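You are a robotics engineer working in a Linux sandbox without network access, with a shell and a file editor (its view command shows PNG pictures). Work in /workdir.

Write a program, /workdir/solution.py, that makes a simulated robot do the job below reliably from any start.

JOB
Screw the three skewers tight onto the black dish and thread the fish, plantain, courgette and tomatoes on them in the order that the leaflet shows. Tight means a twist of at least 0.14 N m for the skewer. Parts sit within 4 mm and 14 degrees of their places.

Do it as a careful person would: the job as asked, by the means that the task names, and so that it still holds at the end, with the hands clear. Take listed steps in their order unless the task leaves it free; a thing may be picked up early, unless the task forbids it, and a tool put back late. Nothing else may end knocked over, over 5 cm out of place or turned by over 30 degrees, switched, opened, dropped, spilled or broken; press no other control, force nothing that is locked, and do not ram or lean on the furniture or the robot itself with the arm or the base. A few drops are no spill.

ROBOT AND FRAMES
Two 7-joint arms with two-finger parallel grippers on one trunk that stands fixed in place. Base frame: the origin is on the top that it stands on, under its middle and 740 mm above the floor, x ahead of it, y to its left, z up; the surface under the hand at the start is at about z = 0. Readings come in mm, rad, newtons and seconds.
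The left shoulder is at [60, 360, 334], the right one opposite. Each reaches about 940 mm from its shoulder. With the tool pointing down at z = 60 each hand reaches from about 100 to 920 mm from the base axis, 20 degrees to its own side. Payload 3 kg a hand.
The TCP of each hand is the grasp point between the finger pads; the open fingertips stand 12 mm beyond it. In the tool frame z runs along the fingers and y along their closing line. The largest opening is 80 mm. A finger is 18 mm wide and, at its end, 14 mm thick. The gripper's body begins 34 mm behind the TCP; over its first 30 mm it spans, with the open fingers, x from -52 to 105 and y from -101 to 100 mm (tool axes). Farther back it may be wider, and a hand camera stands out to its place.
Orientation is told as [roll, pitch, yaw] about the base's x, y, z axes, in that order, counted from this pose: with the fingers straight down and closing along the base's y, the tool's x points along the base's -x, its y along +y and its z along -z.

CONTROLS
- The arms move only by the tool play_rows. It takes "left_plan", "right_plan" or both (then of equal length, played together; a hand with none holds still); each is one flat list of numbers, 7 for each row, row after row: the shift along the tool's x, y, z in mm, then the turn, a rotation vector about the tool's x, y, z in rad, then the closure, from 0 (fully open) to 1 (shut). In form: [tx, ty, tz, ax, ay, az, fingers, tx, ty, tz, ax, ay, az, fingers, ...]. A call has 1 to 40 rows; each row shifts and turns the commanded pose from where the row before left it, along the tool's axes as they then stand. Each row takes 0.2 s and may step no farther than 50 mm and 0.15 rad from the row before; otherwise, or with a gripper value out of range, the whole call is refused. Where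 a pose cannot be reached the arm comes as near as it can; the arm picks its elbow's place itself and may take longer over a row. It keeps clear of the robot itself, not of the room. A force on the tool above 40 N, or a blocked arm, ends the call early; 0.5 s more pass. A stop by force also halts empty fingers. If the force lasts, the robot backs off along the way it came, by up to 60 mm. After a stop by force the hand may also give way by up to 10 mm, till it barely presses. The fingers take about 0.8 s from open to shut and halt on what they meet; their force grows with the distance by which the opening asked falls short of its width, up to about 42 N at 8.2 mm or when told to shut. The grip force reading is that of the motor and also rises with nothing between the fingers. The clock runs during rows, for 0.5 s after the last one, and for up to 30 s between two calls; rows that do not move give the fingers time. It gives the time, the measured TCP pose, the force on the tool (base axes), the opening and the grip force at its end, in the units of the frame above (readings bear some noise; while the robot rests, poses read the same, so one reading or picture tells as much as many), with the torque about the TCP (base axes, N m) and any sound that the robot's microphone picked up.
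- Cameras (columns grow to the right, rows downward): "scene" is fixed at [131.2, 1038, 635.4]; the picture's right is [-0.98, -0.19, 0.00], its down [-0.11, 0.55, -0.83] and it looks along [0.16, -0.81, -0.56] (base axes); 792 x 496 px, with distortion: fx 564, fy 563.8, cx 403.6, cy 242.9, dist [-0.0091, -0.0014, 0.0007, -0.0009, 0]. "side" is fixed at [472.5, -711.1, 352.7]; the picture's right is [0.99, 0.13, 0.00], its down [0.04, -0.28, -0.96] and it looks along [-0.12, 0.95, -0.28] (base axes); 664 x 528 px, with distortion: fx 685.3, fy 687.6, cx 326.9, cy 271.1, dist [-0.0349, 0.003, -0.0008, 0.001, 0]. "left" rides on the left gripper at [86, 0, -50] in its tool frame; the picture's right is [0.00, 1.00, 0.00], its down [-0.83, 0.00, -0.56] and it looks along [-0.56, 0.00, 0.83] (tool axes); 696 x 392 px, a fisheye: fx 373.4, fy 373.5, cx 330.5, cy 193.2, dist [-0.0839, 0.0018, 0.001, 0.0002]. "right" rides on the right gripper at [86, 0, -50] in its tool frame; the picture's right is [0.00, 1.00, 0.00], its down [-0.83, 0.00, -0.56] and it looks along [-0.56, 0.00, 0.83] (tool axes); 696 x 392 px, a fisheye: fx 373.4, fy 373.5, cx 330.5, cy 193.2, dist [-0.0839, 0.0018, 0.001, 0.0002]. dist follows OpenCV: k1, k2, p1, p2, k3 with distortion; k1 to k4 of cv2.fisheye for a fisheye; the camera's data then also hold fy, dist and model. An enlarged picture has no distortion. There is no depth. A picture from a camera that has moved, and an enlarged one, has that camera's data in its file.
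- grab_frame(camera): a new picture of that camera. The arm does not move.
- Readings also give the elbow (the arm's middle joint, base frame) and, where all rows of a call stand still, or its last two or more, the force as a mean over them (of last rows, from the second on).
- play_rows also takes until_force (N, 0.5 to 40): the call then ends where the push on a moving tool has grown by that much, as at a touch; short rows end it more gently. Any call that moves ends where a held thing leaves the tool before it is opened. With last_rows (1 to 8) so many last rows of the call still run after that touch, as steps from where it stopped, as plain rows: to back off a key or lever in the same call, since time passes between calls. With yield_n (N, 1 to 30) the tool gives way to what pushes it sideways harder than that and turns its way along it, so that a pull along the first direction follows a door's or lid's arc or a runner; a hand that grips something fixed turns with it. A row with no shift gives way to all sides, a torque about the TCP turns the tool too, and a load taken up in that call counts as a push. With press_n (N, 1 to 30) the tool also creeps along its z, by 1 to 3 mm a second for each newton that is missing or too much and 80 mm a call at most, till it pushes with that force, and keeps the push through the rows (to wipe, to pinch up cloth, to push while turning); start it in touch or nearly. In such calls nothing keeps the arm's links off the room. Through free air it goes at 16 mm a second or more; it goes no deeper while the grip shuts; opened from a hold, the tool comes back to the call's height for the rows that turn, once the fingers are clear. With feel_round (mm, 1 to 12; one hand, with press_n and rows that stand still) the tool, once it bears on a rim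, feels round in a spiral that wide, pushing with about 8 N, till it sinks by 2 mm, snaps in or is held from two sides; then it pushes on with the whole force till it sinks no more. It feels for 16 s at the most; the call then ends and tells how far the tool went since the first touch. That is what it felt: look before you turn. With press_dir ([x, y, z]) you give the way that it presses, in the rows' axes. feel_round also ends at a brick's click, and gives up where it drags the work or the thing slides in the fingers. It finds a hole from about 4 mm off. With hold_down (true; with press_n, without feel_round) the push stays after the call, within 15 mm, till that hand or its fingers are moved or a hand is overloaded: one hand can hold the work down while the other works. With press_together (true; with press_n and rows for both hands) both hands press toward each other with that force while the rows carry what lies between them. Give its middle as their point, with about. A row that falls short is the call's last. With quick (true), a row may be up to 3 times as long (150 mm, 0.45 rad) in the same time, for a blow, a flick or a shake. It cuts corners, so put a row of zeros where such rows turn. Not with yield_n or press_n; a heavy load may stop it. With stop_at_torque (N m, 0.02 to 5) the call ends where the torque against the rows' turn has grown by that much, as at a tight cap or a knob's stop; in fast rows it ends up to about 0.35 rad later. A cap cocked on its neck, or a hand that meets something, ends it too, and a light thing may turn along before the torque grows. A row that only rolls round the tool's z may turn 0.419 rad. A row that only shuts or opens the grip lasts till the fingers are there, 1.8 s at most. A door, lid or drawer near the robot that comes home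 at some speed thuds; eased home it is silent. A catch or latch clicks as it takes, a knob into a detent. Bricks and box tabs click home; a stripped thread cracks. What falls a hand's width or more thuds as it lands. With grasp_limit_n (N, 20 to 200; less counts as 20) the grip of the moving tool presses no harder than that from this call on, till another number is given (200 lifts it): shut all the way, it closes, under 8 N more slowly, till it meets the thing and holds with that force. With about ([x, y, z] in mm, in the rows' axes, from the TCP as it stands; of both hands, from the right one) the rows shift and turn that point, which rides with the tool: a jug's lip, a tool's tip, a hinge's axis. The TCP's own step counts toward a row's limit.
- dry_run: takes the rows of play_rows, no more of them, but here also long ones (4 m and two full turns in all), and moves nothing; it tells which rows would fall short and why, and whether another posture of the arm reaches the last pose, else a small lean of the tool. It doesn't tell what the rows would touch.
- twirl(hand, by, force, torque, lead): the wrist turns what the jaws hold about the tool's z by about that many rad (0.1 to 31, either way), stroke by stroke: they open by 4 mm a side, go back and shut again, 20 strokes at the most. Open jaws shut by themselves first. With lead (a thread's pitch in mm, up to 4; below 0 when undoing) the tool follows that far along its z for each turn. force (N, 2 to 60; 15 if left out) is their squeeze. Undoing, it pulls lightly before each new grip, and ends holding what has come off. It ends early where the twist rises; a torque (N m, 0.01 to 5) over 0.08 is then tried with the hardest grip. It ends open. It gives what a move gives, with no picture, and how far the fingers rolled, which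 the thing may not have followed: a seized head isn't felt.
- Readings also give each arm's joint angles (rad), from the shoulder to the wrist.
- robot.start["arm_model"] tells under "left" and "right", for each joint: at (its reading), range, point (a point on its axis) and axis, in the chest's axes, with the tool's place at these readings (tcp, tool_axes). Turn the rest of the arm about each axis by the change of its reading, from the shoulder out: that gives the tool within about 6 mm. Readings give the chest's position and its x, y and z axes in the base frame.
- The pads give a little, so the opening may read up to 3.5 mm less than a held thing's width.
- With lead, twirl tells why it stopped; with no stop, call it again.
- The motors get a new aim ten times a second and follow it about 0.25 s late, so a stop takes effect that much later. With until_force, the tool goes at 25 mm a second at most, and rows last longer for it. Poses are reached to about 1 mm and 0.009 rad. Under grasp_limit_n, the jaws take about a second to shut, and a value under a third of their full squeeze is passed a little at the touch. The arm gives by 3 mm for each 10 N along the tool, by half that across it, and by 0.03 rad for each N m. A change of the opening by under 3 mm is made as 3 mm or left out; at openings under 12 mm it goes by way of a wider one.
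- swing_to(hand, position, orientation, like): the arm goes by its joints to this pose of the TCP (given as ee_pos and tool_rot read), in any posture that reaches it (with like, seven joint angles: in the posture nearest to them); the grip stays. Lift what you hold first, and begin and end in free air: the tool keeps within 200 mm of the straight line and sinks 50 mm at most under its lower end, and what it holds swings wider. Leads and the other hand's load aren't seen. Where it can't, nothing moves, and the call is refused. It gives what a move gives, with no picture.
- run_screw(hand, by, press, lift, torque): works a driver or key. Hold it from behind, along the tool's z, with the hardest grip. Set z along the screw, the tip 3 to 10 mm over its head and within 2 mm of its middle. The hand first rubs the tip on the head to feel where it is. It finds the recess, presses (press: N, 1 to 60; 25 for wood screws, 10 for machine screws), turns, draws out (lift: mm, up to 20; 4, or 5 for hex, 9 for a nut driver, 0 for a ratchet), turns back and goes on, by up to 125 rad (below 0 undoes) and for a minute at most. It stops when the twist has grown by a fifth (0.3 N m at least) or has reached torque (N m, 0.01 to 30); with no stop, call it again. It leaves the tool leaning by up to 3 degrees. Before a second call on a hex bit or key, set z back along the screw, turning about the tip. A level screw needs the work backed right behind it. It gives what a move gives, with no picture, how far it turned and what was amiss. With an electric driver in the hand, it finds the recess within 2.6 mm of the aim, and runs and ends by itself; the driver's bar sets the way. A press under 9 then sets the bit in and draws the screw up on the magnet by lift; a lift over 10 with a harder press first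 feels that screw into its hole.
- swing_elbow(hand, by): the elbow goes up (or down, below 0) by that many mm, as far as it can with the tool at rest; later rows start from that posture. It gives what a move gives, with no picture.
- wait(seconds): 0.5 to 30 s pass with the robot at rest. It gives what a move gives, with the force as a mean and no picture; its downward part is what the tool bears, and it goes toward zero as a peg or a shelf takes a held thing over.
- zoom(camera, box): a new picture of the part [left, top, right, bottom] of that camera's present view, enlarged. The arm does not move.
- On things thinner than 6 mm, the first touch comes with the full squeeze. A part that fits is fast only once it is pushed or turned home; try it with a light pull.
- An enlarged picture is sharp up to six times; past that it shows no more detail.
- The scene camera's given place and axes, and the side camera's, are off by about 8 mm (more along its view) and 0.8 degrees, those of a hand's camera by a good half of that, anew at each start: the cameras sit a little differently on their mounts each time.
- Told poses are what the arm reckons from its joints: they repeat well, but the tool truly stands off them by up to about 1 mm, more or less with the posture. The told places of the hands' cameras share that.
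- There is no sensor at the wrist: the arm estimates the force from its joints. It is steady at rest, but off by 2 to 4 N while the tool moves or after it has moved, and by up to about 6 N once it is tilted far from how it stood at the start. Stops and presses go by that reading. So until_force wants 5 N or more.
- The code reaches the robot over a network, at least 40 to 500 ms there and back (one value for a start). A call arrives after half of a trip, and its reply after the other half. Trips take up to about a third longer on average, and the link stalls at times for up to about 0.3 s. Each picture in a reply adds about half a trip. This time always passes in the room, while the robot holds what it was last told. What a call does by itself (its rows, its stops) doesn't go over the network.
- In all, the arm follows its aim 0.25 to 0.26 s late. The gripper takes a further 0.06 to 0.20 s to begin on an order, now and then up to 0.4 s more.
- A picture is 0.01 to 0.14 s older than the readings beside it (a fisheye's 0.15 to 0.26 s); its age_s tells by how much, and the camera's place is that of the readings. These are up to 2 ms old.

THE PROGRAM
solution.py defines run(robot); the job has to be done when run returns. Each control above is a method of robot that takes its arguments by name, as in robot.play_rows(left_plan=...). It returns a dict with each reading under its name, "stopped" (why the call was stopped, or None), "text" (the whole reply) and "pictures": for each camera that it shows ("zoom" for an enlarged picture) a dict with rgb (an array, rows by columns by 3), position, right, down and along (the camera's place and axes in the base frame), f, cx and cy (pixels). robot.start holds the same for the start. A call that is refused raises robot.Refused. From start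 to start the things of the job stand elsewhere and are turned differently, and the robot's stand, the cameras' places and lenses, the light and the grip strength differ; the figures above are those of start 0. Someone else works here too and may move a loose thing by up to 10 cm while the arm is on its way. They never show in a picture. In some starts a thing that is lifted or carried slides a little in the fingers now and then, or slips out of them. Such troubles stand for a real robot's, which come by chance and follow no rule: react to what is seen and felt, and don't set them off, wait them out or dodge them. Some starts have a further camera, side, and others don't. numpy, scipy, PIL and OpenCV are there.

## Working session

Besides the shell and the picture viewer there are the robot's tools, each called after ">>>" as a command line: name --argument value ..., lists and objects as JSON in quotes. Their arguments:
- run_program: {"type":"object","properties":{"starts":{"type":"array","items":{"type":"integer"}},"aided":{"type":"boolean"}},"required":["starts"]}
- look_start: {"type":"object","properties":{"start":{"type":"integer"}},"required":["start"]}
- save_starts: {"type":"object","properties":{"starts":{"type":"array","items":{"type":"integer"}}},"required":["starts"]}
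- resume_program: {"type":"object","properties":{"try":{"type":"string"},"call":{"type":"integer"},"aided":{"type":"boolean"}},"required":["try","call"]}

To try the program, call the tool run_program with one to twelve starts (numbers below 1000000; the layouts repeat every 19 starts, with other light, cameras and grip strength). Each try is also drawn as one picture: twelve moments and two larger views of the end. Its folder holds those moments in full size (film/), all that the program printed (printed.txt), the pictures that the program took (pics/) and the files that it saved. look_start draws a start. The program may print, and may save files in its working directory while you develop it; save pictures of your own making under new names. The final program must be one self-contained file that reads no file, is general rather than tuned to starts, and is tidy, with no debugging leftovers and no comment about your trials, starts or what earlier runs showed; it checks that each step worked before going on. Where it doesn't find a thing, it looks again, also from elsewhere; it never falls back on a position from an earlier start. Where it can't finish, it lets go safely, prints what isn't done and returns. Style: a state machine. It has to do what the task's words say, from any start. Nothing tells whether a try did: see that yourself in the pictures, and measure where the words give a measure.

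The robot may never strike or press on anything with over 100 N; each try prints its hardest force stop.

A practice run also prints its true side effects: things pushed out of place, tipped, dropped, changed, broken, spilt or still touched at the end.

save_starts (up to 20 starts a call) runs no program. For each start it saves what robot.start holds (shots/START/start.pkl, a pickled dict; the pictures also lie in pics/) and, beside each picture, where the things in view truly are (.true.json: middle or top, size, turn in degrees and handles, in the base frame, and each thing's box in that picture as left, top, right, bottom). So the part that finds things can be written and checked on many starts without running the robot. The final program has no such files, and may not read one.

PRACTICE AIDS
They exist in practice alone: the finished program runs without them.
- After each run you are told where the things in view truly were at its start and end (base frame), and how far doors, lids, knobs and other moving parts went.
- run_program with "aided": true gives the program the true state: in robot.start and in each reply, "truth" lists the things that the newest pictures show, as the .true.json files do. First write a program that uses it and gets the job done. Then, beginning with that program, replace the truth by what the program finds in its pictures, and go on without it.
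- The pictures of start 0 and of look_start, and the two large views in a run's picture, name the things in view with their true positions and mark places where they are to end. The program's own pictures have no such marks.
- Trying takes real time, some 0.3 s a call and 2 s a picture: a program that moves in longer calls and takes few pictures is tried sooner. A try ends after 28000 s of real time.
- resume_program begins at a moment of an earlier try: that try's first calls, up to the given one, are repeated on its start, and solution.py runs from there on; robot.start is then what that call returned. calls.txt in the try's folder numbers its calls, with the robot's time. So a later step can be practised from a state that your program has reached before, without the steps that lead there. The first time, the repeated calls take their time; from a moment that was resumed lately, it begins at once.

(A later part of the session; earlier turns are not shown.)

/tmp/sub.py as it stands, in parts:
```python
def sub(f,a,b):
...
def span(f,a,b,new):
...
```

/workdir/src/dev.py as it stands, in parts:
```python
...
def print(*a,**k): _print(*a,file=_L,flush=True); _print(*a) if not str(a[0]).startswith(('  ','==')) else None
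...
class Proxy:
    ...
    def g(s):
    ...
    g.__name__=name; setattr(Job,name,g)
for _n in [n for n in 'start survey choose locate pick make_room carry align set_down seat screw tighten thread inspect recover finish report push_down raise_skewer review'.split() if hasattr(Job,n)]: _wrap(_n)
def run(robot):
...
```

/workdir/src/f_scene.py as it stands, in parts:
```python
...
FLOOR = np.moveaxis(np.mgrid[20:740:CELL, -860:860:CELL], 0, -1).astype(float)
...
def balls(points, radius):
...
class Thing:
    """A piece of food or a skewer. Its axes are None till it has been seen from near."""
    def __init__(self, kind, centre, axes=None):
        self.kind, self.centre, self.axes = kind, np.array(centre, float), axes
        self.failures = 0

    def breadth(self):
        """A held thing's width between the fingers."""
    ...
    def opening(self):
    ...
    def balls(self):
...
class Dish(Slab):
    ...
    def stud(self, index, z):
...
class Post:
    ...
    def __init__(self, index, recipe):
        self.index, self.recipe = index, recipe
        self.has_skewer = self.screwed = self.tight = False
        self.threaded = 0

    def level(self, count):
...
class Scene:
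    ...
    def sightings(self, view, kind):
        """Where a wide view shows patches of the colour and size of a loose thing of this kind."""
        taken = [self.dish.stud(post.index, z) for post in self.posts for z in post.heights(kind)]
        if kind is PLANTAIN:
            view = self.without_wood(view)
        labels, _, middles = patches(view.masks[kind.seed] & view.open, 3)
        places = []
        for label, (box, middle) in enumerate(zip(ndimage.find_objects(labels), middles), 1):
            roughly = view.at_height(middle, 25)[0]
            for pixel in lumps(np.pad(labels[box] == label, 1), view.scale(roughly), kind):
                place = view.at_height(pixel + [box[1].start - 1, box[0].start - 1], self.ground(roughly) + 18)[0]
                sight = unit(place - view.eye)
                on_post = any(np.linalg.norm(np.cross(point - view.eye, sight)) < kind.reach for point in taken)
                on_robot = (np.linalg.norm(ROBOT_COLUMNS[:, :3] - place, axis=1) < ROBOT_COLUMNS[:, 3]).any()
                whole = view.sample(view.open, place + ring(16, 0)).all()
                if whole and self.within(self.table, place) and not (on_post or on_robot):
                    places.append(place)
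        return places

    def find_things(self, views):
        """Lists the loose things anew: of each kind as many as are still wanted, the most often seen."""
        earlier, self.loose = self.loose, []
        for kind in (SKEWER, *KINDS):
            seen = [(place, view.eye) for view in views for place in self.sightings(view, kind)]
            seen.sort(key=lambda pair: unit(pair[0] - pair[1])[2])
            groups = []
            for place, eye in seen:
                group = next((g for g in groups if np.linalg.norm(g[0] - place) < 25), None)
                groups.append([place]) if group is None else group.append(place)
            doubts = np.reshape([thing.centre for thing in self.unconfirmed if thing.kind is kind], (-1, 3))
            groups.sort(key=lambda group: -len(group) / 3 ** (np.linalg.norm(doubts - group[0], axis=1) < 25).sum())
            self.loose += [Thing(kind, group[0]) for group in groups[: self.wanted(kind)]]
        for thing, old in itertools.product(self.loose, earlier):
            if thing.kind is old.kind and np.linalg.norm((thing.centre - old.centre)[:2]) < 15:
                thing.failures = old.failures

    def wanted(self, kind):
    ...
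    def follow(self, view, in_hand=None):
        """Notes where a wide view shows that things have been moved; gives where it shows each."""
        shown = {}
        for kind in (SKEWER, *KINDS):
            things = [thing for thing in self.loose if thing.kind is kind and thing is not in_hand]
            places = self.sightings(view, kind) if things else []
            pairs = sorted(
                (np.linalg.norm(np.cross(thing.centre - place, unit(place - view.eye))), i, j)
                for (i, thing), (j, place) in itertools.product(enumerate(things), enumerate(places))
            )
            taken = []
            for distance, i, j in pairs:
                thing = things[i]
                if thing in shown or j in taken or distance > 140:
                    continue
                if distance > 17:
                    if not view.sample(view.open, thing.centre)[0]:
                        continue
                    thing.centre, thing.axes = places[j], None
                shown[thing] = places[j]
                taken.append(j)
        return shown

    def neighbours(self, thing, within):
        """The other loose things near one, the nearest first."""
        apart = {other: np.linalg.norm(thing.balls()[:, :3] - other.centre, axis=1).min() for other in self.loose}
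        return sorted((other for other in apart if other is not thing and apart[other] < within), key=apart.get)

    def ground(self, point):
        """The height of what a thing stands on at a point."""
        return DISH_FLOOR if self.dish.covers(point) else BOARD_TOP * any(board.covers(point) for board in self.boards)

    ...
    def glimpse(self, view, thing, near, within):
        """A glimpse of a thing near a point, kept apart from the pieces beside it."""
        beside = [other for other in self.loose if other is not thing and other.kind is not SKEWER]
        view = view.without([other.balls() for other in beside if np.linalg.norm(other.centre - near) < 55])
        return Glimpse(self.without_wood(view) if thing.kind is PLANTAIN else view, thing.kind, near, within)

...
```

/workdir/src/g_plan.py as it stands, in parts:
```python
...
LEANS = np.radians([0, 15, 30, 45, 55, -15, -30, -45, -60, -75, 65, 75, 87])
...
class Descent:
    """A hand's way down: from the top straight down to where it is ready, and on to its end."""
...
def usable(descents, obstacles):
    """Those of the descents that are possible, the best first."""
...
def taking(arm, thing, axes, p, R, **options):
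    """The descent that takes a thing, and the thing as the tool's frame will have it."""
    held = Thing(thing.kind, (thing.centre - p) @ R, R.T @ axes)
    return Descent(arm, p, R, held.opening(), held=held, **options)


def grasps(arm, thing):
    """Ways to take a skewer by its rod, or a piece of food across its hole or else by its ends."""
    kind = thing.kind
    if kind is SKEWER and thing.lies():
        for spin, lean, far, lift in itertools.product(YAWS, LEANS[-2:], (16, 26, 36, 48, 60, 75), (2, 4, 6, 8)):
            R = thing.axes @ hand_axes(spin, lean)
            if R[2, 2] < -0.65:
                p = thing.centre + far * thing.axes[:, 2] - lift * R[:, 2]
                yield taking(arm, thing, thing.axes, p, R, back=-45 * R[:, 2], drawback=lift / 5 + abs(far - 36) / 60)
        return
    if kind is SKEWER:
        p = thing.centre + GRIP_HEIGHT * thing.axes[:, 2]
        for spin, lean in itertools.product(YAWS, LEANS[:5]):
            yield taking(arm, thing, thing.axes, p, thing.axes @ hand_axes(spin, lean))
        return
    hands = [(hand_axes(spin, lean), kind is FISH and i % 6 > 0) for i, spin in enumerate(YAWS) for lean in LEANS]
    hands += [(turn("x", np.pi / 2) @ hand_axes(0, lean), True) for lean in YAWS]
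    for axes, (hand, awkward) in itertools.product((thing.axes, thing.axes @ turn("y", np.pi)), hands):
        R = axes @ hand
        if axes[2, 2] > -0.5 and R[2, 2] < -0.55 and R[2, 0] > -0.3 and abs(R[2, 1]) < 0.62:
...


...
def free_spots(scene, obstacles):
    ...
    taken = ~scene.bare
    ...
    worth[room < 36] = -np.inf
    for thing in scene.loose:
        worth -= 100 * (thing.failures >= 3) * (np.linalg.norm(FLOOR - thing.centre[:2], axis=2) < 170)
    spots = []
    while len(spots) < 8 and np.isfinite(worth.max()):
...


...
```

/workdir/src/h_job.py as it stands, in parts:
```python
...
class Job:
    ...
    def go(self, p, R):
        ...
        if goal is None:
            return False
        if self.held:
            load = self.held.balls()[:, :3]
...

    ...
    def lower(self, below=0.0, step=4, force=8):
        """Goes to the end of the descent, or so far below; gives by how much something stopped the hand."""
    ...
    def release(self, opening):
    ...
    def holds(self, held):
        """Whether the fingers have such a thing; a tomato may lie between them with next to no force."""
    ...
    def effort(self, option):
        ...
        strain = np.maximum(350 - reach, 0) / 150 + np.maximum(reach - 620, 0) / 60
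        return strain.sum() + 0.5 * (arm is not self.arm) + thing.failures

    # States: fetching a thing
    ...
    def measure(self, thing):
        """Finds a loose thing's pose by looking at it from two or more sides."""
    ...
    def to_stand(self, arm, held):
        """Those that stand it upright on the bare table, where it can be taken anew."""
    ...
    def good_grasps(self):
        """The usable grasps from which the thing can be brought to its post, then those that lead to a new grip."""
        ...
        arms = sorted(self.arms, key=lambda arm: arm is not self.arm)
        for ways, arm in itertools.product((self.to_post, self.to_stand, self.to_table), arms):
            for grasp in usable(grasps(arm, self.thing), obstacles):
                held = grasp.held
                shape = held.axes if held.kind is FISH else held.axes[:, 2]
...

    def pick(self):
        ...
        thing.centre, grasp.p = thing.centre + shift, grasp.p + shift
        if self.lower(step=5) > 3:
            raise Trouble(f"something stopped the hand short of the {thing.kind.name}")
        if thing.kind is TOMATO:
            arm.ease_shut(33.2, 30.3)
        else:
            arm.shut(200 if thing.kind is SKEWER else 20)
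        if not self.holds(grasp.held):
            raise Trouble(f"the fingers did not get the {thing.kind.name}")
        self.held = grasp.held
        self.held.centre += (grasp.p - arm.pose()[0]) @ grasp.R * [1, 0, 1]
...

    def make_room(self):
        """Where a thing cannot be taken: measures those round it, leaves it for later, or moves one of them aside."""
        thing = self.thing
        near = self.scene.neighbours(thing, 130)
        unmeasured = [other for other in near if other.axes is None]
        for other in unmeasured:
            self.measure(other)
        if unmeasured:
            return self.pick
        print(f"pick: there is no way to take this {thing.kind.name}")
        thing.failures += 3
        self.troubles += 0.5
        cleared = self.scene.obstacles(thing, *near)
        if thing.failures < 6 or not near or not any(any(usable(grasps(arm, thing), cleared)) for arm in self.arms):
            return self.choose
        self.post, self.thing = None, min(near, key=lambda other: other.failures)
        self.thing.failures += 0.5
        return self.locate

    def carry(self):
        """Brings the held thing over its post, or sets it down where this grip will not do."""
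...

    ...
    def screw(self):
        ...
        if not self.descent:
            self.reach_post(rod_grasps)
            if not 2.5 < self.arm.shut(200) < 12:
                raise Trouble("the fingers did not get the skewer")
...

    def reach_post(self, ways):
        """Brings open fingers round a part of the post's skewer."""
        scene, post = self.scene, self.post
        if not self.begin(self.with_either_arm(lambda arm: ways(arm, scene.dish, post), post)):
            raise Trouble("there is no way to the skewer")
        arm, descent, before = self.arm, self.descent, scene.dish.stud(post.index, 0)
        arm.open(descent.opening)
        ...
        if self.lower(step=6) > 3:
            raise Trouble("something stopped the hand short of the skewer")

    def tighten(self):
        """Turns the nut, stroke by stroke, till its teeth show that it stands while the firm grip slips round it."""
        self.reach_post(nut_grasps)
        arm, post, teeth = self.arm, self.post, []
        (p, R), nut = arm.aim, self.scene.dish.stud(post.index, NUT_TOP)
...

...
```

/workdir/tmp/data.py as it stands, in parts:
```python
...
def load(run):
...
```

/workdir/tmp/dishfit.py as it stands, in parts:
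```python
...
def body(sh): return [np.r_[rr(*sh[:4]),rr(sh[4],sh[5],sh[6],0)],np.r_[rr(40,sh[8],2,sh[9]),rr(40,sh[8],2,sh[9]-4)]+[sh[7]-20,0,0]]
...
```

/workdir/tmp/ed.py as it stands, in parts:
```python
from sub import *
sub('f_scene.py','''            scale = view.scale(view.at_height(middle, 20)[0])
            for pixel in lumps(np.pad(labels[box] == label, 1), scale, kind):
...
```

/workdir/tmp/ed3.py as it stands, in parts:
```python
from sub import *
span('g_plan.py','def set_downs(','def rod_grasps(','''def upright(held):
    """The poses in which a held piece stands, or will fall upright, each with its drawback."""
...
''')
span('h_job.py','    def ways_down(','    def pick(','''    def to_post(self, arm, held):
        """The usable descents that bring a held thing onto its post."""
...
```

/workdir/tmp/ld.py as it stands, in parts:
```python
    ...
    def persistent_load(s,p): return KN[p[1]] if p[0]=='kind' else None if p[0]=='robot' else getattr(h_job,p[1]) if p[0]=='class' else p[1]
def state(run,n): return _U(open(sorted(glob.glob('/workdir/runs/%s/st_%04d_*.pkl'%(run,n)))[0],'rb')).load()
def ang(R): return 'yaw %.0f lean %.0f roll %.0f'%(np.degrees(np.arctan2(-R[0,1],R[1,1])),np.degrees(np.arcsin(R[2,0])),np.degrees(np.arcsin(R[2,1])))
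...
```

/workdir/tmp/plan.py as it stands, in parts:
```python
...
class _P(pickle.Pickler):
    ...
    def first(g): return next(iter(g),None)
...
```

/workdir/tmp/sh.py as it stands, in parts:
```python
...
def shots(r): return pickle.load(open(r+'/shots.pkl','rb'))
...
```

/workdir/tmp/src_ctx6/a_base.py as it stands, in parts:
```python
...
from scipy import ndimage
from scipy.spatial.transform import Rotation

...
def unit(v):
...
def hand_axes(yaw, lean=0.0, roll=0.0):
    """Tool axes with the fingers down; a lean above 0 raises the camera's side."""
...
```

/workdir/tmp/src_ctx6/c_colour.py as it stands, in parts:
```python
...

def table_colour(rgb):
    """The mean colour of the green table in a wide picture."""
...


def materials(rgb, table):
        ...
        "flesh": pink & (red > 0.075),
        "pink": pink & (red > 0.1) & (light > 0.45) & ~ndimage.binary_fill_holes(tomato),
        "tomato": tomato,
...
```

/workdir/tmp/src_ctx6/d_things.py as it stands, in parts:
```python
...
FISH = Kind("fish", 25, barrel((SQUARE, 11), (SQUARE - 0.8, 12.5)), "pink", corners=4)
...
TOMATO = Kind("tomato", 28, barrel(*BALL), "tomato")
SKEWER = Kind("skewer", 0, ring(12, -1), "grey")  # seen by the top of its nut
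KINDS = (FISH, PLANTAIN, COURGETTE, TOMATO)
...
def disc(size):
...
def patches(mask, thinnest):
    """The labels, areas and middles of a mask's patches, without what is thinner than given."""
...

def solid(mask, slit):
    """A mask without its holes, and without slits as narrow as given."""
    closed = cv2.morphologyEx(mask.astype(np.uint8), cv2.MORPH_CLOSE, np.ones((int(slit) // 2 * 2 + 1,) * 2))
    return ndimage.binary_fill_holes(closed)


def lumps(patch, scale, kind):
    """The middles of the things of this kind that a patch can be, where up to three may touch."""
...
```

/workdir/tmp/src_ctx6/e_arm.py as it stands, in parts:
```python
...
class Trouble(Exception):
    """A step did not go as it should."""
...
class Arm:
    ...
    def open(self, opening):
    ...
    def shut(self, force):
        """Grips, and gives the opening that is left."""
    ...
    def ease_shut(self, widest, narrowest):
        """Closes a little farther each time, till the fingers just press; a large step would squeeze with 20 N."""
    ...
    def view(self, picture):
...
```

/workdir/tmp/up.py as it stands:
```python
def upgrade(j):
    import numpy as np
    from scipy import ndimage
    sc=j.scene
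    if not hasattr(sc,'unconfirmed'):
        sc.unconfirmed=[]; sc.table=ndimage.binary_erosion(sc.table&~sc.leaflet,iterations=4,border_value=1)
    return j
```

```bash
cd /workdir/tmp; export OMP_NUM_THREADS=1; cat > p1.py <<'E'
from sub import *
# skin
sub('d_things.py','''def lumps(patch, scale, kind):''','''def seeds(view, kind):
    """The mask that gives away a kind in a wide view; grey that borders on pink is a fish's skin, not a nut."""
    mask = view.masks[kind.seed] & view.open
    if kind not in (FISH, SKEWER):
        return mask
    flesh = ndimage.binary_dilation(patches(view.masks["pink"], 3)[0] > 0, iterations=2)
    labels, areas, _ = patches(view.masks["grey"] & view.open, 3)
    rims = ndimage.grey_dilation(labels, 3) * (labels == 0)
    bordering = np.bincount(rims[flesh], minlength=len(areas) + 1) > 0.2 * np.bincount(rims.ravel(), minlength=len(areas) + 1)
    skin = ndimage.binary_dilation(bordering[labels] & (labels > 0))
    return mask | skin if kind is FISH else mask & ~skin


def lumps(patch, scale, kind):''')
sub('f_scene.py','patches(view.masks[kind.seed] & view.open, 3)','patches(seeds(view, kind), 3)')
span('f_scene.py','        earlier, self.loose = self.loose, []','        for thing, old in itertools.product','''        earlier, self.loose, ranked = self.loose, [], []
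        for kind in (SKEWER, *KINDS):
            seen = [(place, view.eye) for view in views for place in self.sightings(view, kind)]
            seen.sort(key=lambda pair: unit(pair[0] - pair[1])[2])
            groups = []
            for place, eye in seen:
                group = next((g for g in groups if np.linalg.norm(g[0] - place) < 25), None)
                groups.append([place]) if group is None else group.append(place)
            doubts = np.reshape([thing.centre for thing in self.unconfirmed if thing.kind is kind], (-1, 3))
            for group in groups:
                doubted = (np.linalg.norm(doubts - group[0], axis=1) < 25).sum()
                ranked.append((len(group) / 3**doubted, Thing(kind, group[0])))
        for _, thing in sorted(ranked, key=lambda pair: -pair[0]):
            lacking = sum(other.kind is thing.kind for other in self.loose) < self.wanted(thing.kind)
            if lacking and all(np.linalg.norm(other.centre - thing.centre) > 20 for other in self.loose):
                self.loose.append(thing)
''')
sub('f_scene.py','if np.linalg.norm(other.centre - near) < 55])','if 20 < np.linalg.norm(other.centre - near) < 55])')
span('f_scene.py','    def neighbours(self','    def ground(self','''    def neighbours(self, body):
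        """The loose things that may be in a hand's way to a body of balls, the nearest first."""
        apart = {thing: distance.cdist(body[:, :3], thing.balls()[:, :3]).min() for thing in self.loose}
        return sorted((thing for thing in apart if 0 < apart[thing] < 110), key=apart.get)

''')
sub('f_scene.py','''            for distance, i, j in pairs:
                thing = things[i]
                if thing in shown or j in taken or distance > 140:
                    continue
                if distance > 17:''','''            for apart, i, j in pairs:
                thing = things[i]
                if thing in shown or j in taken or apart > 140:
                    continue
                if apart > 17:''')
sub('a_base.py','from scipy.spatial.transform','from scipy.spatial import distance\nfrom scipy.spatial.transform')
sub('f_scene.py','''        self.failures = 0
''','''        self.failures = 0
        self.missed = []  # the closing lines of the grasps that failed
''')
sub('f_scene.py','''        self.threaded = 0
''','''        self.threaded = self.failures = 0
''')
# plan
sub('g_plan.py','''        for spin, lean, far, lift in itertools.product(YAWS, LEANS[-2:], (16, 26, 36, 48, 60, 75), (2, 4, 6, 8)):
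            R = thing.axes @ hand_axes(spin, lean)
            if R[2, 2] < -0.65:
''','''        for spin, lean in itertools.product(YAWS, LYING_LEANS):
            R = thing.axes @ hand_axes(spin, lean)
            for far, lift in itertools.product((16, 26, 36, 48, 60, 80), (3, 5.5, 8)) if R[2, 2] < -0.6 else []:
''')
sub('g_plan.py','''YAWS = ''','''LYING_LEANS = np.radians([45, 60, 75, 87, 110, 130, -50, -70, -87, -110, -130])
YAWS = ''')
sub('g_plan.py','''    for thing in scene.loose:
        worth -= 100 * (thing.failures >= 3) * (np.linalg.norm(FLOOR - thing.centre[:2], axis=2) < 170)
''','''    hemmed_in = [thing.centre for thing in scene.loose if thing.failures >= 3]
    for point in hemmed_in + [scene.dish.stud(post.index, 0) for post in scene.posts]:
        worth -= 50 * (np.linalg.norm(FLOOR - point[:2], axis=2) < 150)
''')
sub('g_plan.py','''    return Descent(arm, p, R, held.opening(), held=held, **options)


def grasps''','''    descent = Descent(arm, p, R, held.opening(), held=held, **options)
    descent.drawback += 2 * sum(abs(line @ R[:, 1]) > 0.98 for line in thing.missed)
    return descent


def grasps''')
# job
sub('h_job.py','''        for ways, arm in itertools.product((self.to_post, self.to_stand, self.to_table), arms):
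            for grasp in usable(grasps(arm, self.thing), obstacles):
''','''        passes = {arm: list(itertools.tee(usable(grasps(arm, self.thing), obstacles), 3)) for arm in arms}
        for ways, arm in itertools.product((self.to_post, self.to_stand, self.to_table), arms):
            for grasp in passes[arm].pop():
''')
span('h_job.py','    def make_room(self','    def carry(self','''    def make_room(self):
        """Where the hand has no way to a thing or a post: measures the things round it, then moves one aside."""
        goal = self.thing or self.post
        near = self.scene.neighbours(goal.balls() if self.thing else goal.balls(self.scene.dish))
        unmeasured = [thing for thing in near if thing.axes is None]
        for thing in unmeasured:
            self.measure(thing)
        if unmeasured:
            return self.pick if self.thing else self.choose
        print(f"make_room: there is no way to the {self.thing.kind.name if self.thing else 'skewer'}")
        goal.failures += 3
        self.troubles += 0.5
        if not near or goal.failures < 6:
            return self.choose
        self.post, self.thing = None, min(near, key=lambda thing: thing.failures)
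        self.thing.failures += 0.5
        return self.locate

''')
sub('h_job.py','''        if self.lower(step=5) > 3:
            raise Trouble(f"something stopped the hand short of the {thing.kind.name}")
        if thing.kind is TOMATO:
            arm.ease_shut(33.2, 30.3)
        else:
            arm.shut(200 if thing.kind is SKEWER else 20)
        if not self.holds(grasp.held):
            raise Trouble(f"the fingers did not get the {thing.kind.name}")
''','''        if self.lower(step=5) > 3:
            return self.miss
        if thing.kind is TOMATO:
            arm.ease_shut(33.2, 30.3)
        else:
            arm.shut(200 if thing.kind is SKEWER else 20)
        if not self.holds(grasp.held):
            return self.miss
''')
sub('h_job.py','''    def make_room(self''','''    def miss(self):
        """Backs off from a grasp that failed, so as to try another."""
        print(f"pick: the fingers did not get the {self.thing.kind.name}")
        self.thing.missed.append(self.descent.R[:, 1])
        self.thing.failures += 0.5
        self.troubles += 0.5
        self.release(self.descent.opening)
        return self.locate

    def make_room(self''')
sub('h_job.py','''            self.reach_post(rod_grasps)
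''','''            if not self.reach_post(rod_grasps):
                return self.make_room
''')
sub('h_job.py','''        self.reach_post(nut_grasps)
''','''        if not self.reach_post(nut_grasps):
            return self.make_room
''')
sub('h_job.py','''round a part of the post's skewer."""''','''round a part of the post's skewer; False where there is no way."""''')
sub('h_job.py','''            raise Trouble("there is no way to the skewer")
''','''            return False
''')
sub('h_job.py','''            raise Trouble("something stopped the hand short of the skewer")
''','''            raise Trouble("something stopped the hand short of the skewer")
        return True
''')
sub('h_job.py','''        return strain.sum() + 0.5 * (arm is not self.arm) + thing.failures
''','''        in_the_way = np.linalg.norm(thing.centre - self.scene.dish.stud(1, 0)) < 140
        return strain.sum() + 0.5 * (arm is not self.arm) + thing.failures - 2 * in_the_way
''')
sub('dev.py',"pick make_room","pick miss make_room")
E
python p1.py; cat >> up.py <<'E'
_old=upgrade
def upgrade(j):
    _old(j)
    for t in j.scene.loose+[j.thing]*bool(j.thing): t.__dict__.setdefault('missed',[])
    for p in j.scene.posts: p.__dict__.setdefault('failures',0)
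    return j
E
sed -i "s/^def state(run,n): return _U(open(sorted(glob.glob('\/workdir\/runs\/%s\/st_%04d_\*.pkl'%(run,n)))\[0\],'rb')).load()/def state(run,n,name='*'): return __import__('up').upgrade(_U(open(sorted(glob.glob('\/workdir\/runs\/%s\/st_%04d_%s.pkl'%(run,n,name)))[0],'rb')).load())/" ld.py; cat t23.py; cat > t30.py <<'E'
from ld import *
import time
j=state('038_start42',119,'pick'); t=time.time()
for d in itertools.islice(j.good_grasps(),5):
    print(d.arm.side,ang(d.R),d.held.centre.round(),d.held.axes[:,2].round(1),d.p.round(),any(j.to_stand(d.arm,d.held)),time.time()-t)
print(time.time()-t)
E
python t30.py
```

```text
# sightings against the truth in all wide shots of some runs
from ld import *
from ld import _U
from sh import mk,shots,iszoom,sheet
from collections import Counter
import time,os
from up import upgrade
N={'fish':FISH,'plan':PLANTAIN,'cour':COURGETTE,'cher':TOMATO,'skew':SKEWER}
C=Counter(); ims=[];lab=[]
for r in [x for a in sys.argv[1:] for x in sorted(glob.glob('/workdir/runs/'+a))]:
    st=sorted(glob.glob(r+'/st_*_locate.pkl'))
    if not st or not os.path.exists(r+'/shots.pkl'): continue
    sc=_U(open(st[0],'rb')).load().scene; sc=upgrade(type('j',(),dict(scene=sc))).scene; S=shots(r); mount={s['hand']:s['mount'] for s in S}
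    for s in [s for s in S if not iszoom(s) and s['truth'] and s['state'] in('survey','locate','lying','wood')][::int(os.environ.get('K',3))]:
        s['mount']=mount[s['hand']]; v=mk(s); T=[t for t in s['truth'] if t['name'][:4] in N and (t['size'][0]<60 or t['name']=='skewer')]
        for p in sc.posts:
            on=[t for t in T if np.linalg.norm(np.array(t['centre'][:2])-sc.dish.stud(p.index,0)[:2])<8 and t['centre'][2]>40]
            p.has_skewer=any(t['name']=='skewer' for t in on); p.threaded=sum(t['name']!='skewer' for t in on); T=[t for t in T if t not in on]
        for k in (SKEWER,*KINDS):
            P=sc.sightings(v,k); U=[t for t in T if N[t['name'][:4]] is k]
            def d(p,t):
                x=np.linalg.norm((p-t['centre'])[:2]); return abs(x-63) if k is SKEWER and t['tilt']>45 else x
            def crop(p,tag):
                u=v.pixels(p)[0].astype(int); im=cv2.copyMakeBorder(v.rgb,60,60,60,60,0)[u[1]:u[1]+120,u[0]:u[0]+120]; ims.append(im); lab.append('%s %s %s#%d'%(tag,k.name[:2],r[-2:].strip('t'),s['n']))
            for p in P:
                ok=any(d(p,t)<18 for t in U); C[k.name,'ok' if ok else 'FALSE']+=1
                if not ok: crop(p,'F')
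            for t in U:
                c=np.array(t['centre'],float)
                if k is SKEWER:
                    if t['tilt']>45: continue
                    c[2]-=54
                if unit(c-v.eye)[2]<-0.7 and v.sample(v.open,c+ring(22,0)).all() and not any(d(p,t)<18 for p in P): C[k.name,'MISS']+=1; crop(c,'M')
print(sorted(C.items()))
if ims: sheet(ims[::len(ims)//60+1],10,170,'/workdir/tmp/a.png',lab[::len(ims)//60+1])
right yaw -42 lean -19 roll 30 [-69.  -0.  46.] [ 0.9 -0.  -0.5] [ 21. 178.  33.] True 0.9551684856414795
right yaw -42 lean -19 roll 30 [-52.  -0.  38.] [ 0.9 -0.  -0.5] [ 35. 166.  33.] True 1.0897674560546875
right yaw -42 lean -19 roll 30 [-42.  -0.  32.] [ 0.9 -0.  -0.5] [ 44. 158.  32.] True 1.1398792266845703
right yaw -42 lean -19 roll 30 [-69.  -0.  48.] [ 0.9 -0.  -0.5] [ 19. 178.  35.] True 1.2776777744293213
right yaw 140 lean 32 roll -15 [37.  0. 34.] [-0.8 -0.  -0.6] [ 47. 159.  28.] True 3.1018810272216797
3.102463722229004
```

```bash
cd /workdir/tmp; export OMP_NUM_THREADS=1; K=3 timeout 560 python t23.py '038_*' '033_*'
```

```text
Traceback (most recent call last):
  File "/workdir/tmp/t23.py", line 13, in <module>
    sc=_U(open(st[0],'rb')).load().scene; sc=upgrade(type('j',(),dict(scene=sc))).scene; S=shots(r); mount={s['hand']:s['mount'] for s in S}
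                                             ~~~~~~~^^^^^^^^^^^^^^^^^^^^^^^^^^^^^
  File "/workdir/tmp/up.py", line 11, in upgrade
    for t in j.scene.loose+[j.thing]*bool(j.thing): t.__dict__.setdefault('missed',[])
                            ^^^^^^^
AttributeError: type object 'j' has no attribute 'thing'
```

```bash
cd /workdir/tmp; export OMP_NUM_THREADS=1; sed -i 's/dict(scene=sc)/dict(scene=sc,thing=None)/' t23.py; K=3 timeout 560 python t23.py '038_*' '033_*'
```

```text
[(('courgette', 'FALSE'), 3), (('courgette', 'ok'), 485), (('fish', 'FALSE'), 172), (('fish', 'MISS'), 2), (('fish', 'ok'), 485), (('plantain', 'FALSE'), 1), (('plantain', 'ok'), 446), (('skewer', 'FALSE'), 20), (('skewer', 'MISS'), 115), (('skewer', 'ok'), 97), (('tomato', 'FALSE'), 1), (('tomato', 'ok'), 521)]
```

View /workdir/tmp/a.png

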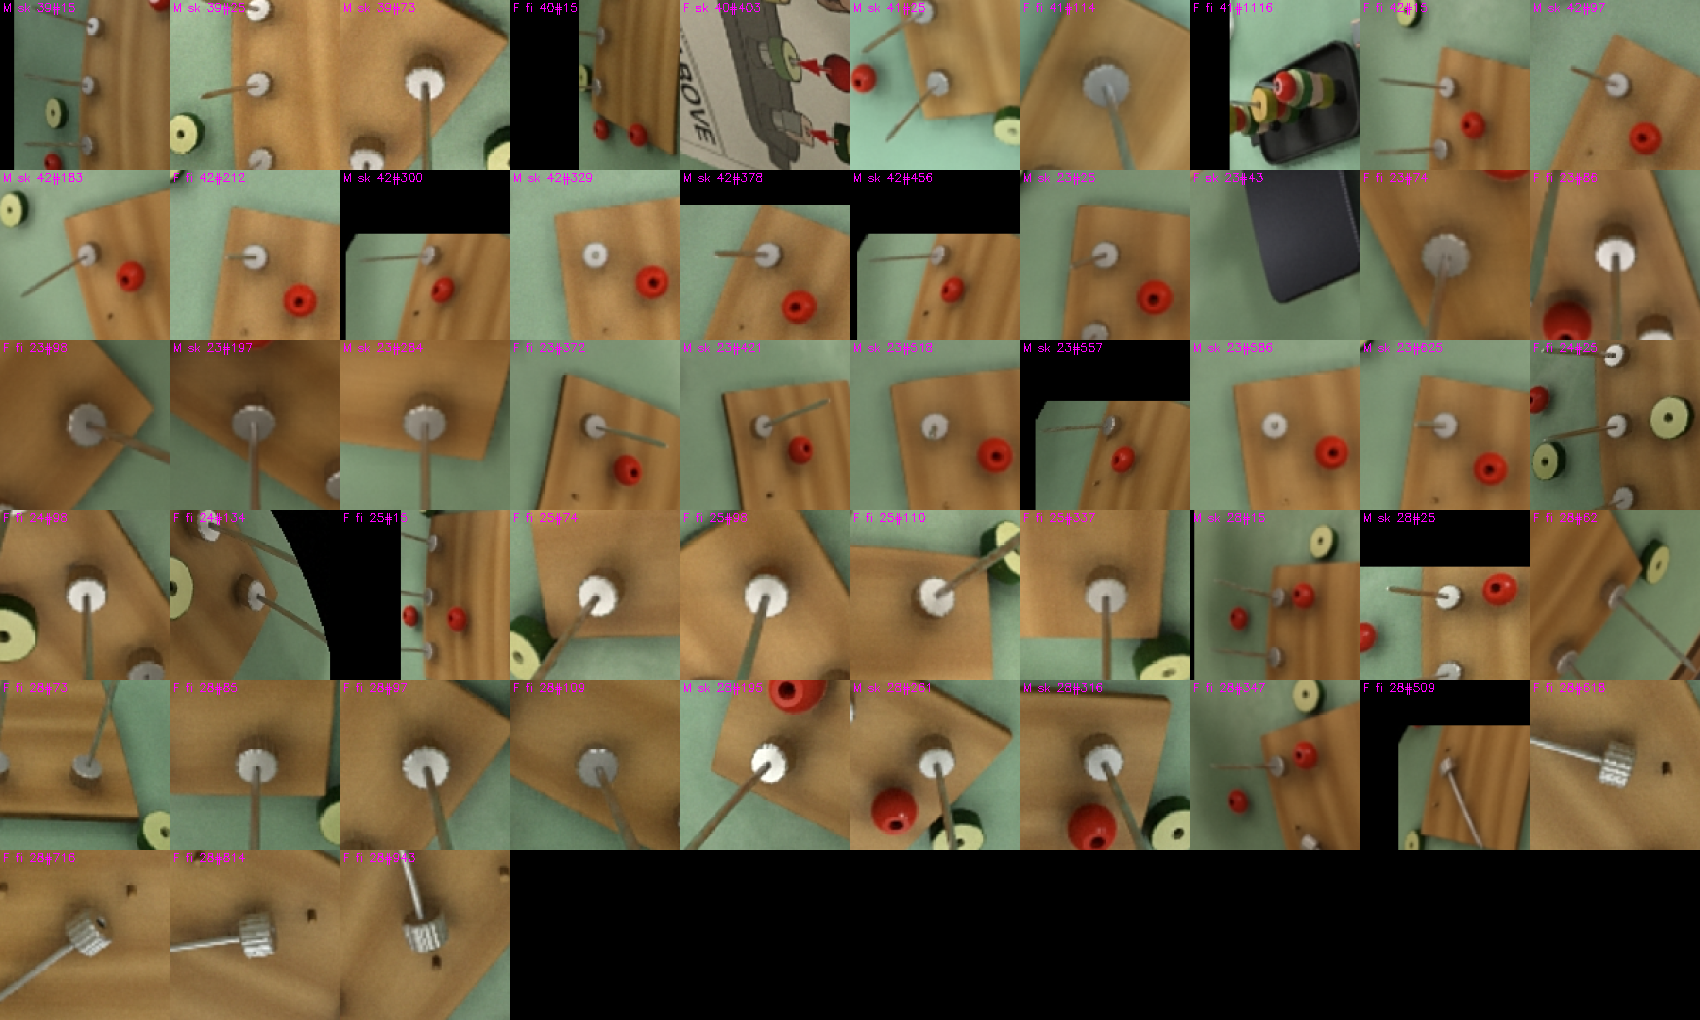

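```bash
cd /workdir/tmp; export OMP_NUM_THREADS=1; cat > p1.py <<'E'
from sub import *
span('d_things.py','def seeds(view','def lumps(','''def seeds(view, kind):
    """The mask that gives away a kind in a wide view. Grey that borders on flesh is a fish's skin, not a nut."""
    mask = view.masks[kind.seed] & view.open
    if kind not in (FISH, SKEWER):
        return mask
    flesh, wood = (patches(view.masks[name], size)[0] > 0 for name, size in (("pink", 3), ("orange", 11)))
    flesh = ndimage.binary_dilation(flesh, iterations=2) & ~cv2.dilate(np.uint8(wood), disc(25)).astype(bool)
    labels, areas, _ = patches(view.masks["grey"] & view.open, 3)
    rims = ndimage.grey_dilation(labels, 3) * (labels == 0)
    bordering = 1 + np.flatnonzero(ndimage.mean(flesh, rims, 1 + np.arange(len(areas))) > 0.2)
    skin = ndimage.binary_dilation(np.isin(labels, bordering))
    return mask | skin if kind is FISH else mask & ~skin


''')
E
python p1.py; K=3 timeout 560 python t23.py '038_*' '033_*'
```

```text
[(('courgette', 'FALSE'), 3), (('courgette', 'ok'), 485), (('fish', 'FALSE'), 11), (('fish', 'MISS'), 2), (('fish', 'ok'), 482), (('plantain', 'FALSE'), 1), (('plantain', 'ok'), 446), (('skewer', 'FALSE'), 24), (('skewer', 'MISS'), 5), (('skewer', 'ok'), 248), (('tomato', 'FALSE'), 1), (('tomato', 'ok'), 521)]
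```

View /workdir/tmp/a.png

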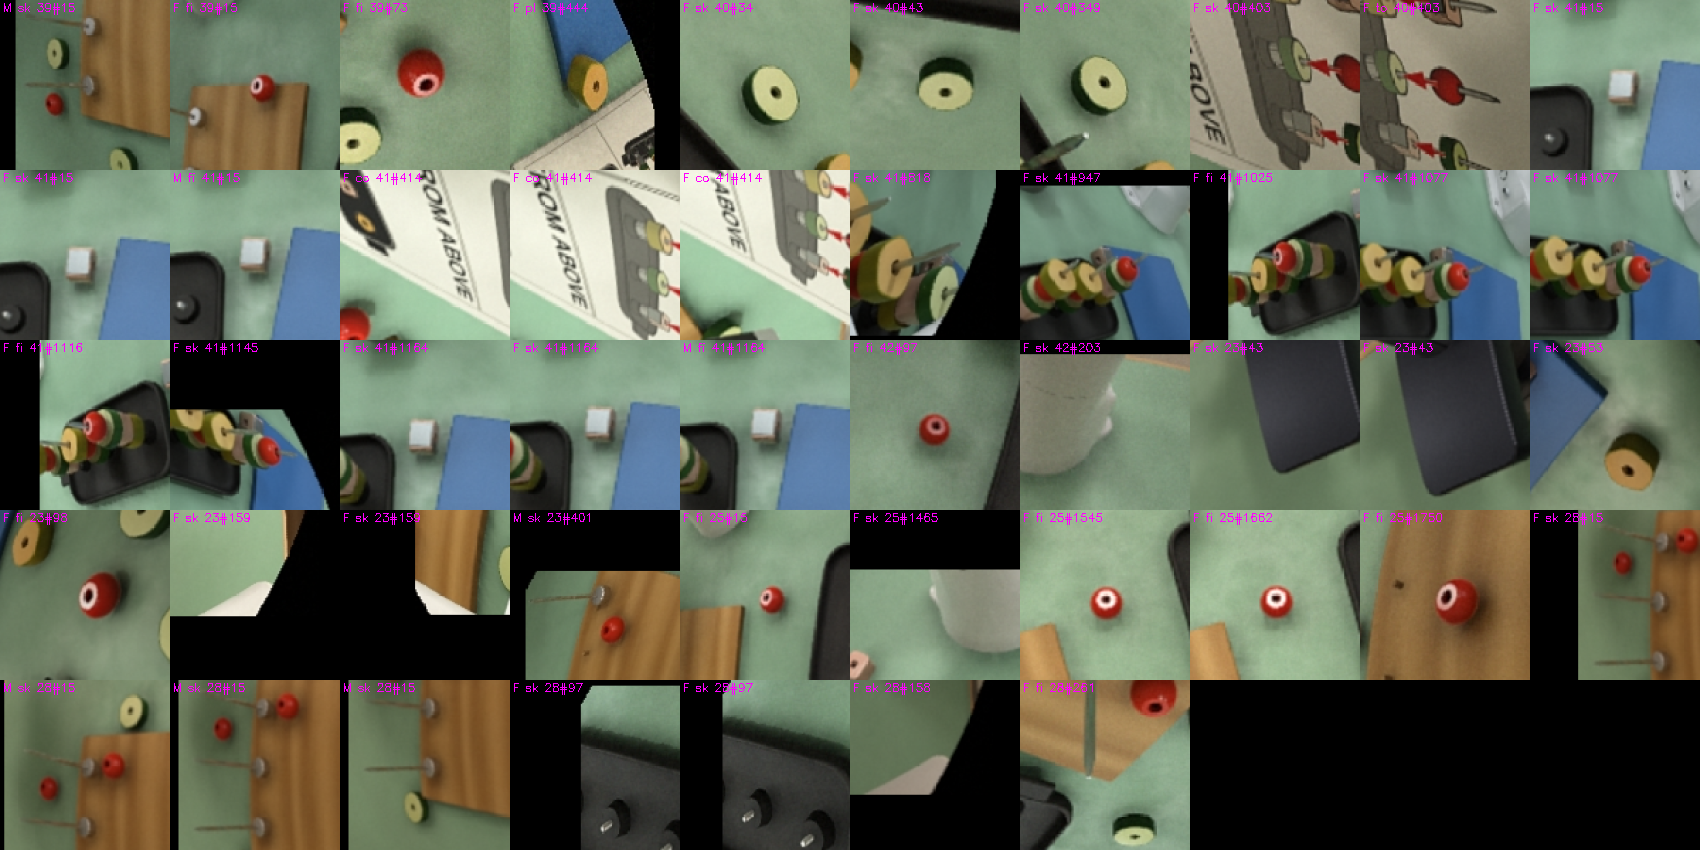

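```bash
cd /workdir/tmp; export OMP_NUM_THREADS=1; cat > p1.py <<'E'
from sub import *
solid='''def solid(mask, slit):
    """A mask without its holes, and without slits as narrow as given."""
    closed = cv2.morphologyEx(mask.astype(np.uint8), cv2.MORPH_CLOSE, np.ones((int(slit) // 2 * 2 + 1,) * 2))
    return ndimage.binary_fill_holes(closed)


'''
sub('d_things.py',solid,'')
sub('c_colour.py','def table_colour',solid+'def table_colour')
sub('c_colour.py','~ndimage.binary_fill_holes(tomato)','~solid(tomato, 15)')
E
python p1.py; cd ..; tmp/x.sh 038_start41 891
```

```text
/workdir/runs/038_start41/st_0891_survey.pkl
1991 lines
```

>>> resume_program --try "038_start41" --call 891 --aided true

```text
start 41: the program ran to its end; ended at 1523 s after 93 calls; force stops 0; side effects: none; picture: runs/039_start41/film.png
truly, at the start (base frame, mm): skewer dish middle [233.0, -106.0, 15.0], turned -89.0 degrees; plantain slice middle [370.0, 160.0, 23.0], turned -148.0 degrees; fish chunk middle [491.0, 10.0, 13.0], turned 55.0 degrees; courgette slice middle [431.0, -182.0, 15.0], turned 179.0 degrees; cherry tomato middle [194.0, -394.0, 14.0], turned -76.0 degrees; courgette slice middle [449.0, -75.0, 9.0], turned -37.0 degrees; cherry tomato middle [522.0, -468.0, 14.0], turned 45.0 degrees; plantain slice middle [316.0, 300.0, 11.0], turned -52.0 degrees; fish chunk middle [180.0, 57.0, 17.0], turned 175.0 degrees; fish chunk middle [145.0, 223.0, 13.0], turned 128.0 degrees; courgette slice middle [575.0, -293.0, 16.0], turned -169.0 degrees; cherry tomato middle [522.0, -142.0, 14.0], turned -86.0 degrees; plantain slice middle [225.0, 317.0, 11.0], turned -115.0 degrees; skewer middle [374.0, -384.0, 85.0], turned -84.0 degrees; skewer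 middle [449.0, -376.0, 85.0], turned -84.0 degrees; skewer middle [524.0, -368.0, 85.0], turned -84.0 degrees
truly, at the end (base frame, mm): skewer dish middle [233.0, -104.0, 15.0], turned -89.0 degrees; plantain slice middle [232.0, -17.0, 47.0], turned -159.0 degrees; fish chunk middle [234.0, -166.0, 49.0], turned -120.0 degrees; courgette slice middle [233.0, -166.0, 70.0], turned -175.0 degrees; cherry tomato middle [233.0, -18.0, 113.0], turned 72.0 degrees; courgette slice middle [232.0, -92.0, 45.0], turned -37.0 degrees; cherry tomato middle [234.0, -168.0, 92.0], turned -62.0 degrees; plantain slice middle [233.0, -92.0, 92.0], turned 56.0 degrees; fish chunk middle [233.0, -91.0, 115.0], turned 91.0 degrees; fish chunk middle [232.0, -18.0, 70.0], turned -91.0 degrees; courgette slice middle [232.0, -16.0, 91.0], turned 30.0 degrees; cherry tomato middle [232.0, -92.0, 67.0], turned -55.0 degrees; plantain slice middle [233.0, -167.0, 117.0], turned -86.0 degrees; skewer middle [234.0, -167.0, 91.0], turned -37.0 degrees; skewer middle [233.0, -92.0, 91.0], turned -23.0 degrees; skewer middle [232.0, -17.0, 91.0], turned -21.0 degrees
```

```bash
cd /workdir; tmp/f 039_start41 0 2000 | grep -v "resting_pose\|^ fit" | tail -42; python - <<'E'
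import pickle
for s in pickle.load(open('/workdir/runs/039_start41/shots.pkl','rb')):
    t=[(t['centre'],t['yaw']) for t in s['truth'] if 'fish' in t['name'] and abs(t['centre'][1]+166)<5]
    if t: print(s['n'],t[0][1],end='; ')
E
```

```text
== #891 t=0 survey right 
 ['fish', 176, 55]
== #917 t=1422 locate left 'fish', [176, 55, 18], 1
== #925 t=1431 pick left 'fish', [180, 58, 17], 1
 descent left [182 58 26] yaw -94 lean -3 roll -15 [0.5, 0 , 9 ], [1 , 0 , -0.05]
 pick fish [180.6 56.8 16.8] d [0.6 -1 0 ] tilt 90 yaw -4 q 0.78 || err [0.6 -0.2 -0.2] tilt 90 yaw 175.0
 #933 {'lim': 20} [182.0, 56.4, 25.3] op 31.0 16.0 
== #935 t=1449 carry left 'fish', [180, 57, 17], 1
 no descent
== #935 t=1449 set_down left 'fish', [180, 57, 17], 1
 descent left [390 -26 23] yaw -45 lean 58 roll -0 [1.3, 0 , 8.6], [1 , 0 , -0.05]
 #939 {'uf': 6} [390.3, -26.3, 22.4] op 31.0 16.1 
== #942 t=1464 locate left 'fish', [385, -21, 19], 1
== #955 t=1478 pick left 'fish', [388, -22, 13], 1
 descent left [388 -22 16] yaw -52 lean 0 roll -0 [-0, 0, 3], [-0, 0, -1]
 pick fish [388 -21.9 12.5] d [-0.3 0.1 0 ] tilt 0 yaw 38 q 0.86 || err [0 1.1 -0.5] tilt 180 yaw -141.0
 #963 {'lim': 20} [388.3, -21.9, 15.5] op 31.6 18.4 
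== #965 t=1496 carry left 'fish', [388, -22, 13], 1
 descent left [232 -94 134] yaw -180 lean -0 roll 0 [0, 0, 3], [-0, 0, -1]
== #967 t=1499 align left 'fish', [388, -22, 13], 1
== #973 t=1504 thread left 'fish', [388, -22, 13], 1
 #975 {'uf': 6} [233.1, -91.6, 167.7] op 31.6 18.0 
 depth 10.8 off [-0.3 -0.1] 
 #976 {'uf': 6} [233.8, -91.3, 133.6] op 31.6 18.6 
 depth 44.9 off [0.4 0.2] 
== #979 t=1516 inspect left 'fish', [388, -22, 13], 1
 inspect fish [232.6 -91.2 116 ] d [-0.8 0.3 1 ] tilt 0 yaw -89 q 0.79 || err [-0.4 -0.2 1 ] tilt 180 yaw 91.0
 TRUTH inspect [[233.0, -104.0, 15.0], -89.0, 0, [232.0, -92.0, 45.0], -37.0, 0, [233.0, -92.0, 92.0], 56.0, 0, [233.0, -91.0, 115.0], 91.0, 180, [232
== #983 t=1517 finish left 
== #984 t=1523 report left 
895 -120.0; 898 -120.0; 901 -120.0; 904 -120.0; 908 -120.0; 911 -120.0; 914 -120.0; 917 -120.0; 920 -120.0; 921 -120.0; 924 -120.0; 925 -120.0; 931 -120.0; 946 -120.0; 947 -120.0; 950 -120.0; 951 -120.0; 954 -120.0; 955 -120.0; 961 -120.0; 969 -120.0; 972 -120.0; 981 -120.0; 982 -120.0; 
```

```bash
cd /workdir; cat > tmp/yaws.py <<'E'
import pickle,sys,glob,numpy as np
# yaw history of threaded fish and plantains relative to the dish
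for r in [x for a in sys.argv[1:] for x in sorted(glob.glob('/workdir/runs/'+a))]:
    H={}
    try: S=pickle.load(open(r+'/shots.pkl','rb'))
    except Exception: continue
    for s in S:
        if s['dish'] is None: continue
        x,y,a=s['dish']
        for t in s['truth']:
            k=t['name'][:4]
            if k not in('fish','plan') or t['centre'][2]>125 or t['centre'][2]<40: continue
            d=np.array(t['centre'][:2])-[x,y]; u=d@[np.cos(a),np.sin(a)]/73.5; w=d@[-np.sin(a),np.cos(a)]
            if abs(w)>5 or abs(u-round(u))>.07 or abs(u)>1.1: continue
            m=72 if k=='plan' else 180; e=int(round((t['yaw']-np.degrees(a)+m/2)%m-m/2)); h=H.setdefault((k,round(u)+1),[])
            if not h or abs(h[-1][0]-e)>2: h.append((e,s['n'],int(t['centre'][2])))
    print(r[-11:],' | '.join('%s%d@%d:'%(k[0][0],k[1],h[-1][2])+','.join('%d'%e+('#%d'%n if i else '') for i,(e,n,z) in enumerate(h)) for k,h in sorted(H.items())))
E
python tmp/yaws.py '03[0-8]_*' '02*' | grep ":"
```

```text
031_start21 f2@49:4 | p0@47:1
/031_start3 f0@70:3 | f2@49:-2 | p0@47:5 | p1@92:1
033_start24 f0@70:5 | f1@115:-2 | f2@49:-2 | p0@47:0 | p1@92:-2 | p2@117:1
033_start25 f2@49:6 | p0@47:1
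038_start39 f0@70:-2 | f1@115:0 | f2@49:-5 | p0@47:-20 | p1@92:-1 | p2@117:1
038_start40 f0@70:-3 | f1@115:-1 | f2@49:-1 | p0@47:-4 | p1@92:-1 | p2@117:-1
038_start41 f0@70:-3 | f2@49:-3 | p0@47:2 | p1@92:1 | p2@117:2
029_start21 f2@49:8 | p0@47:-3
```

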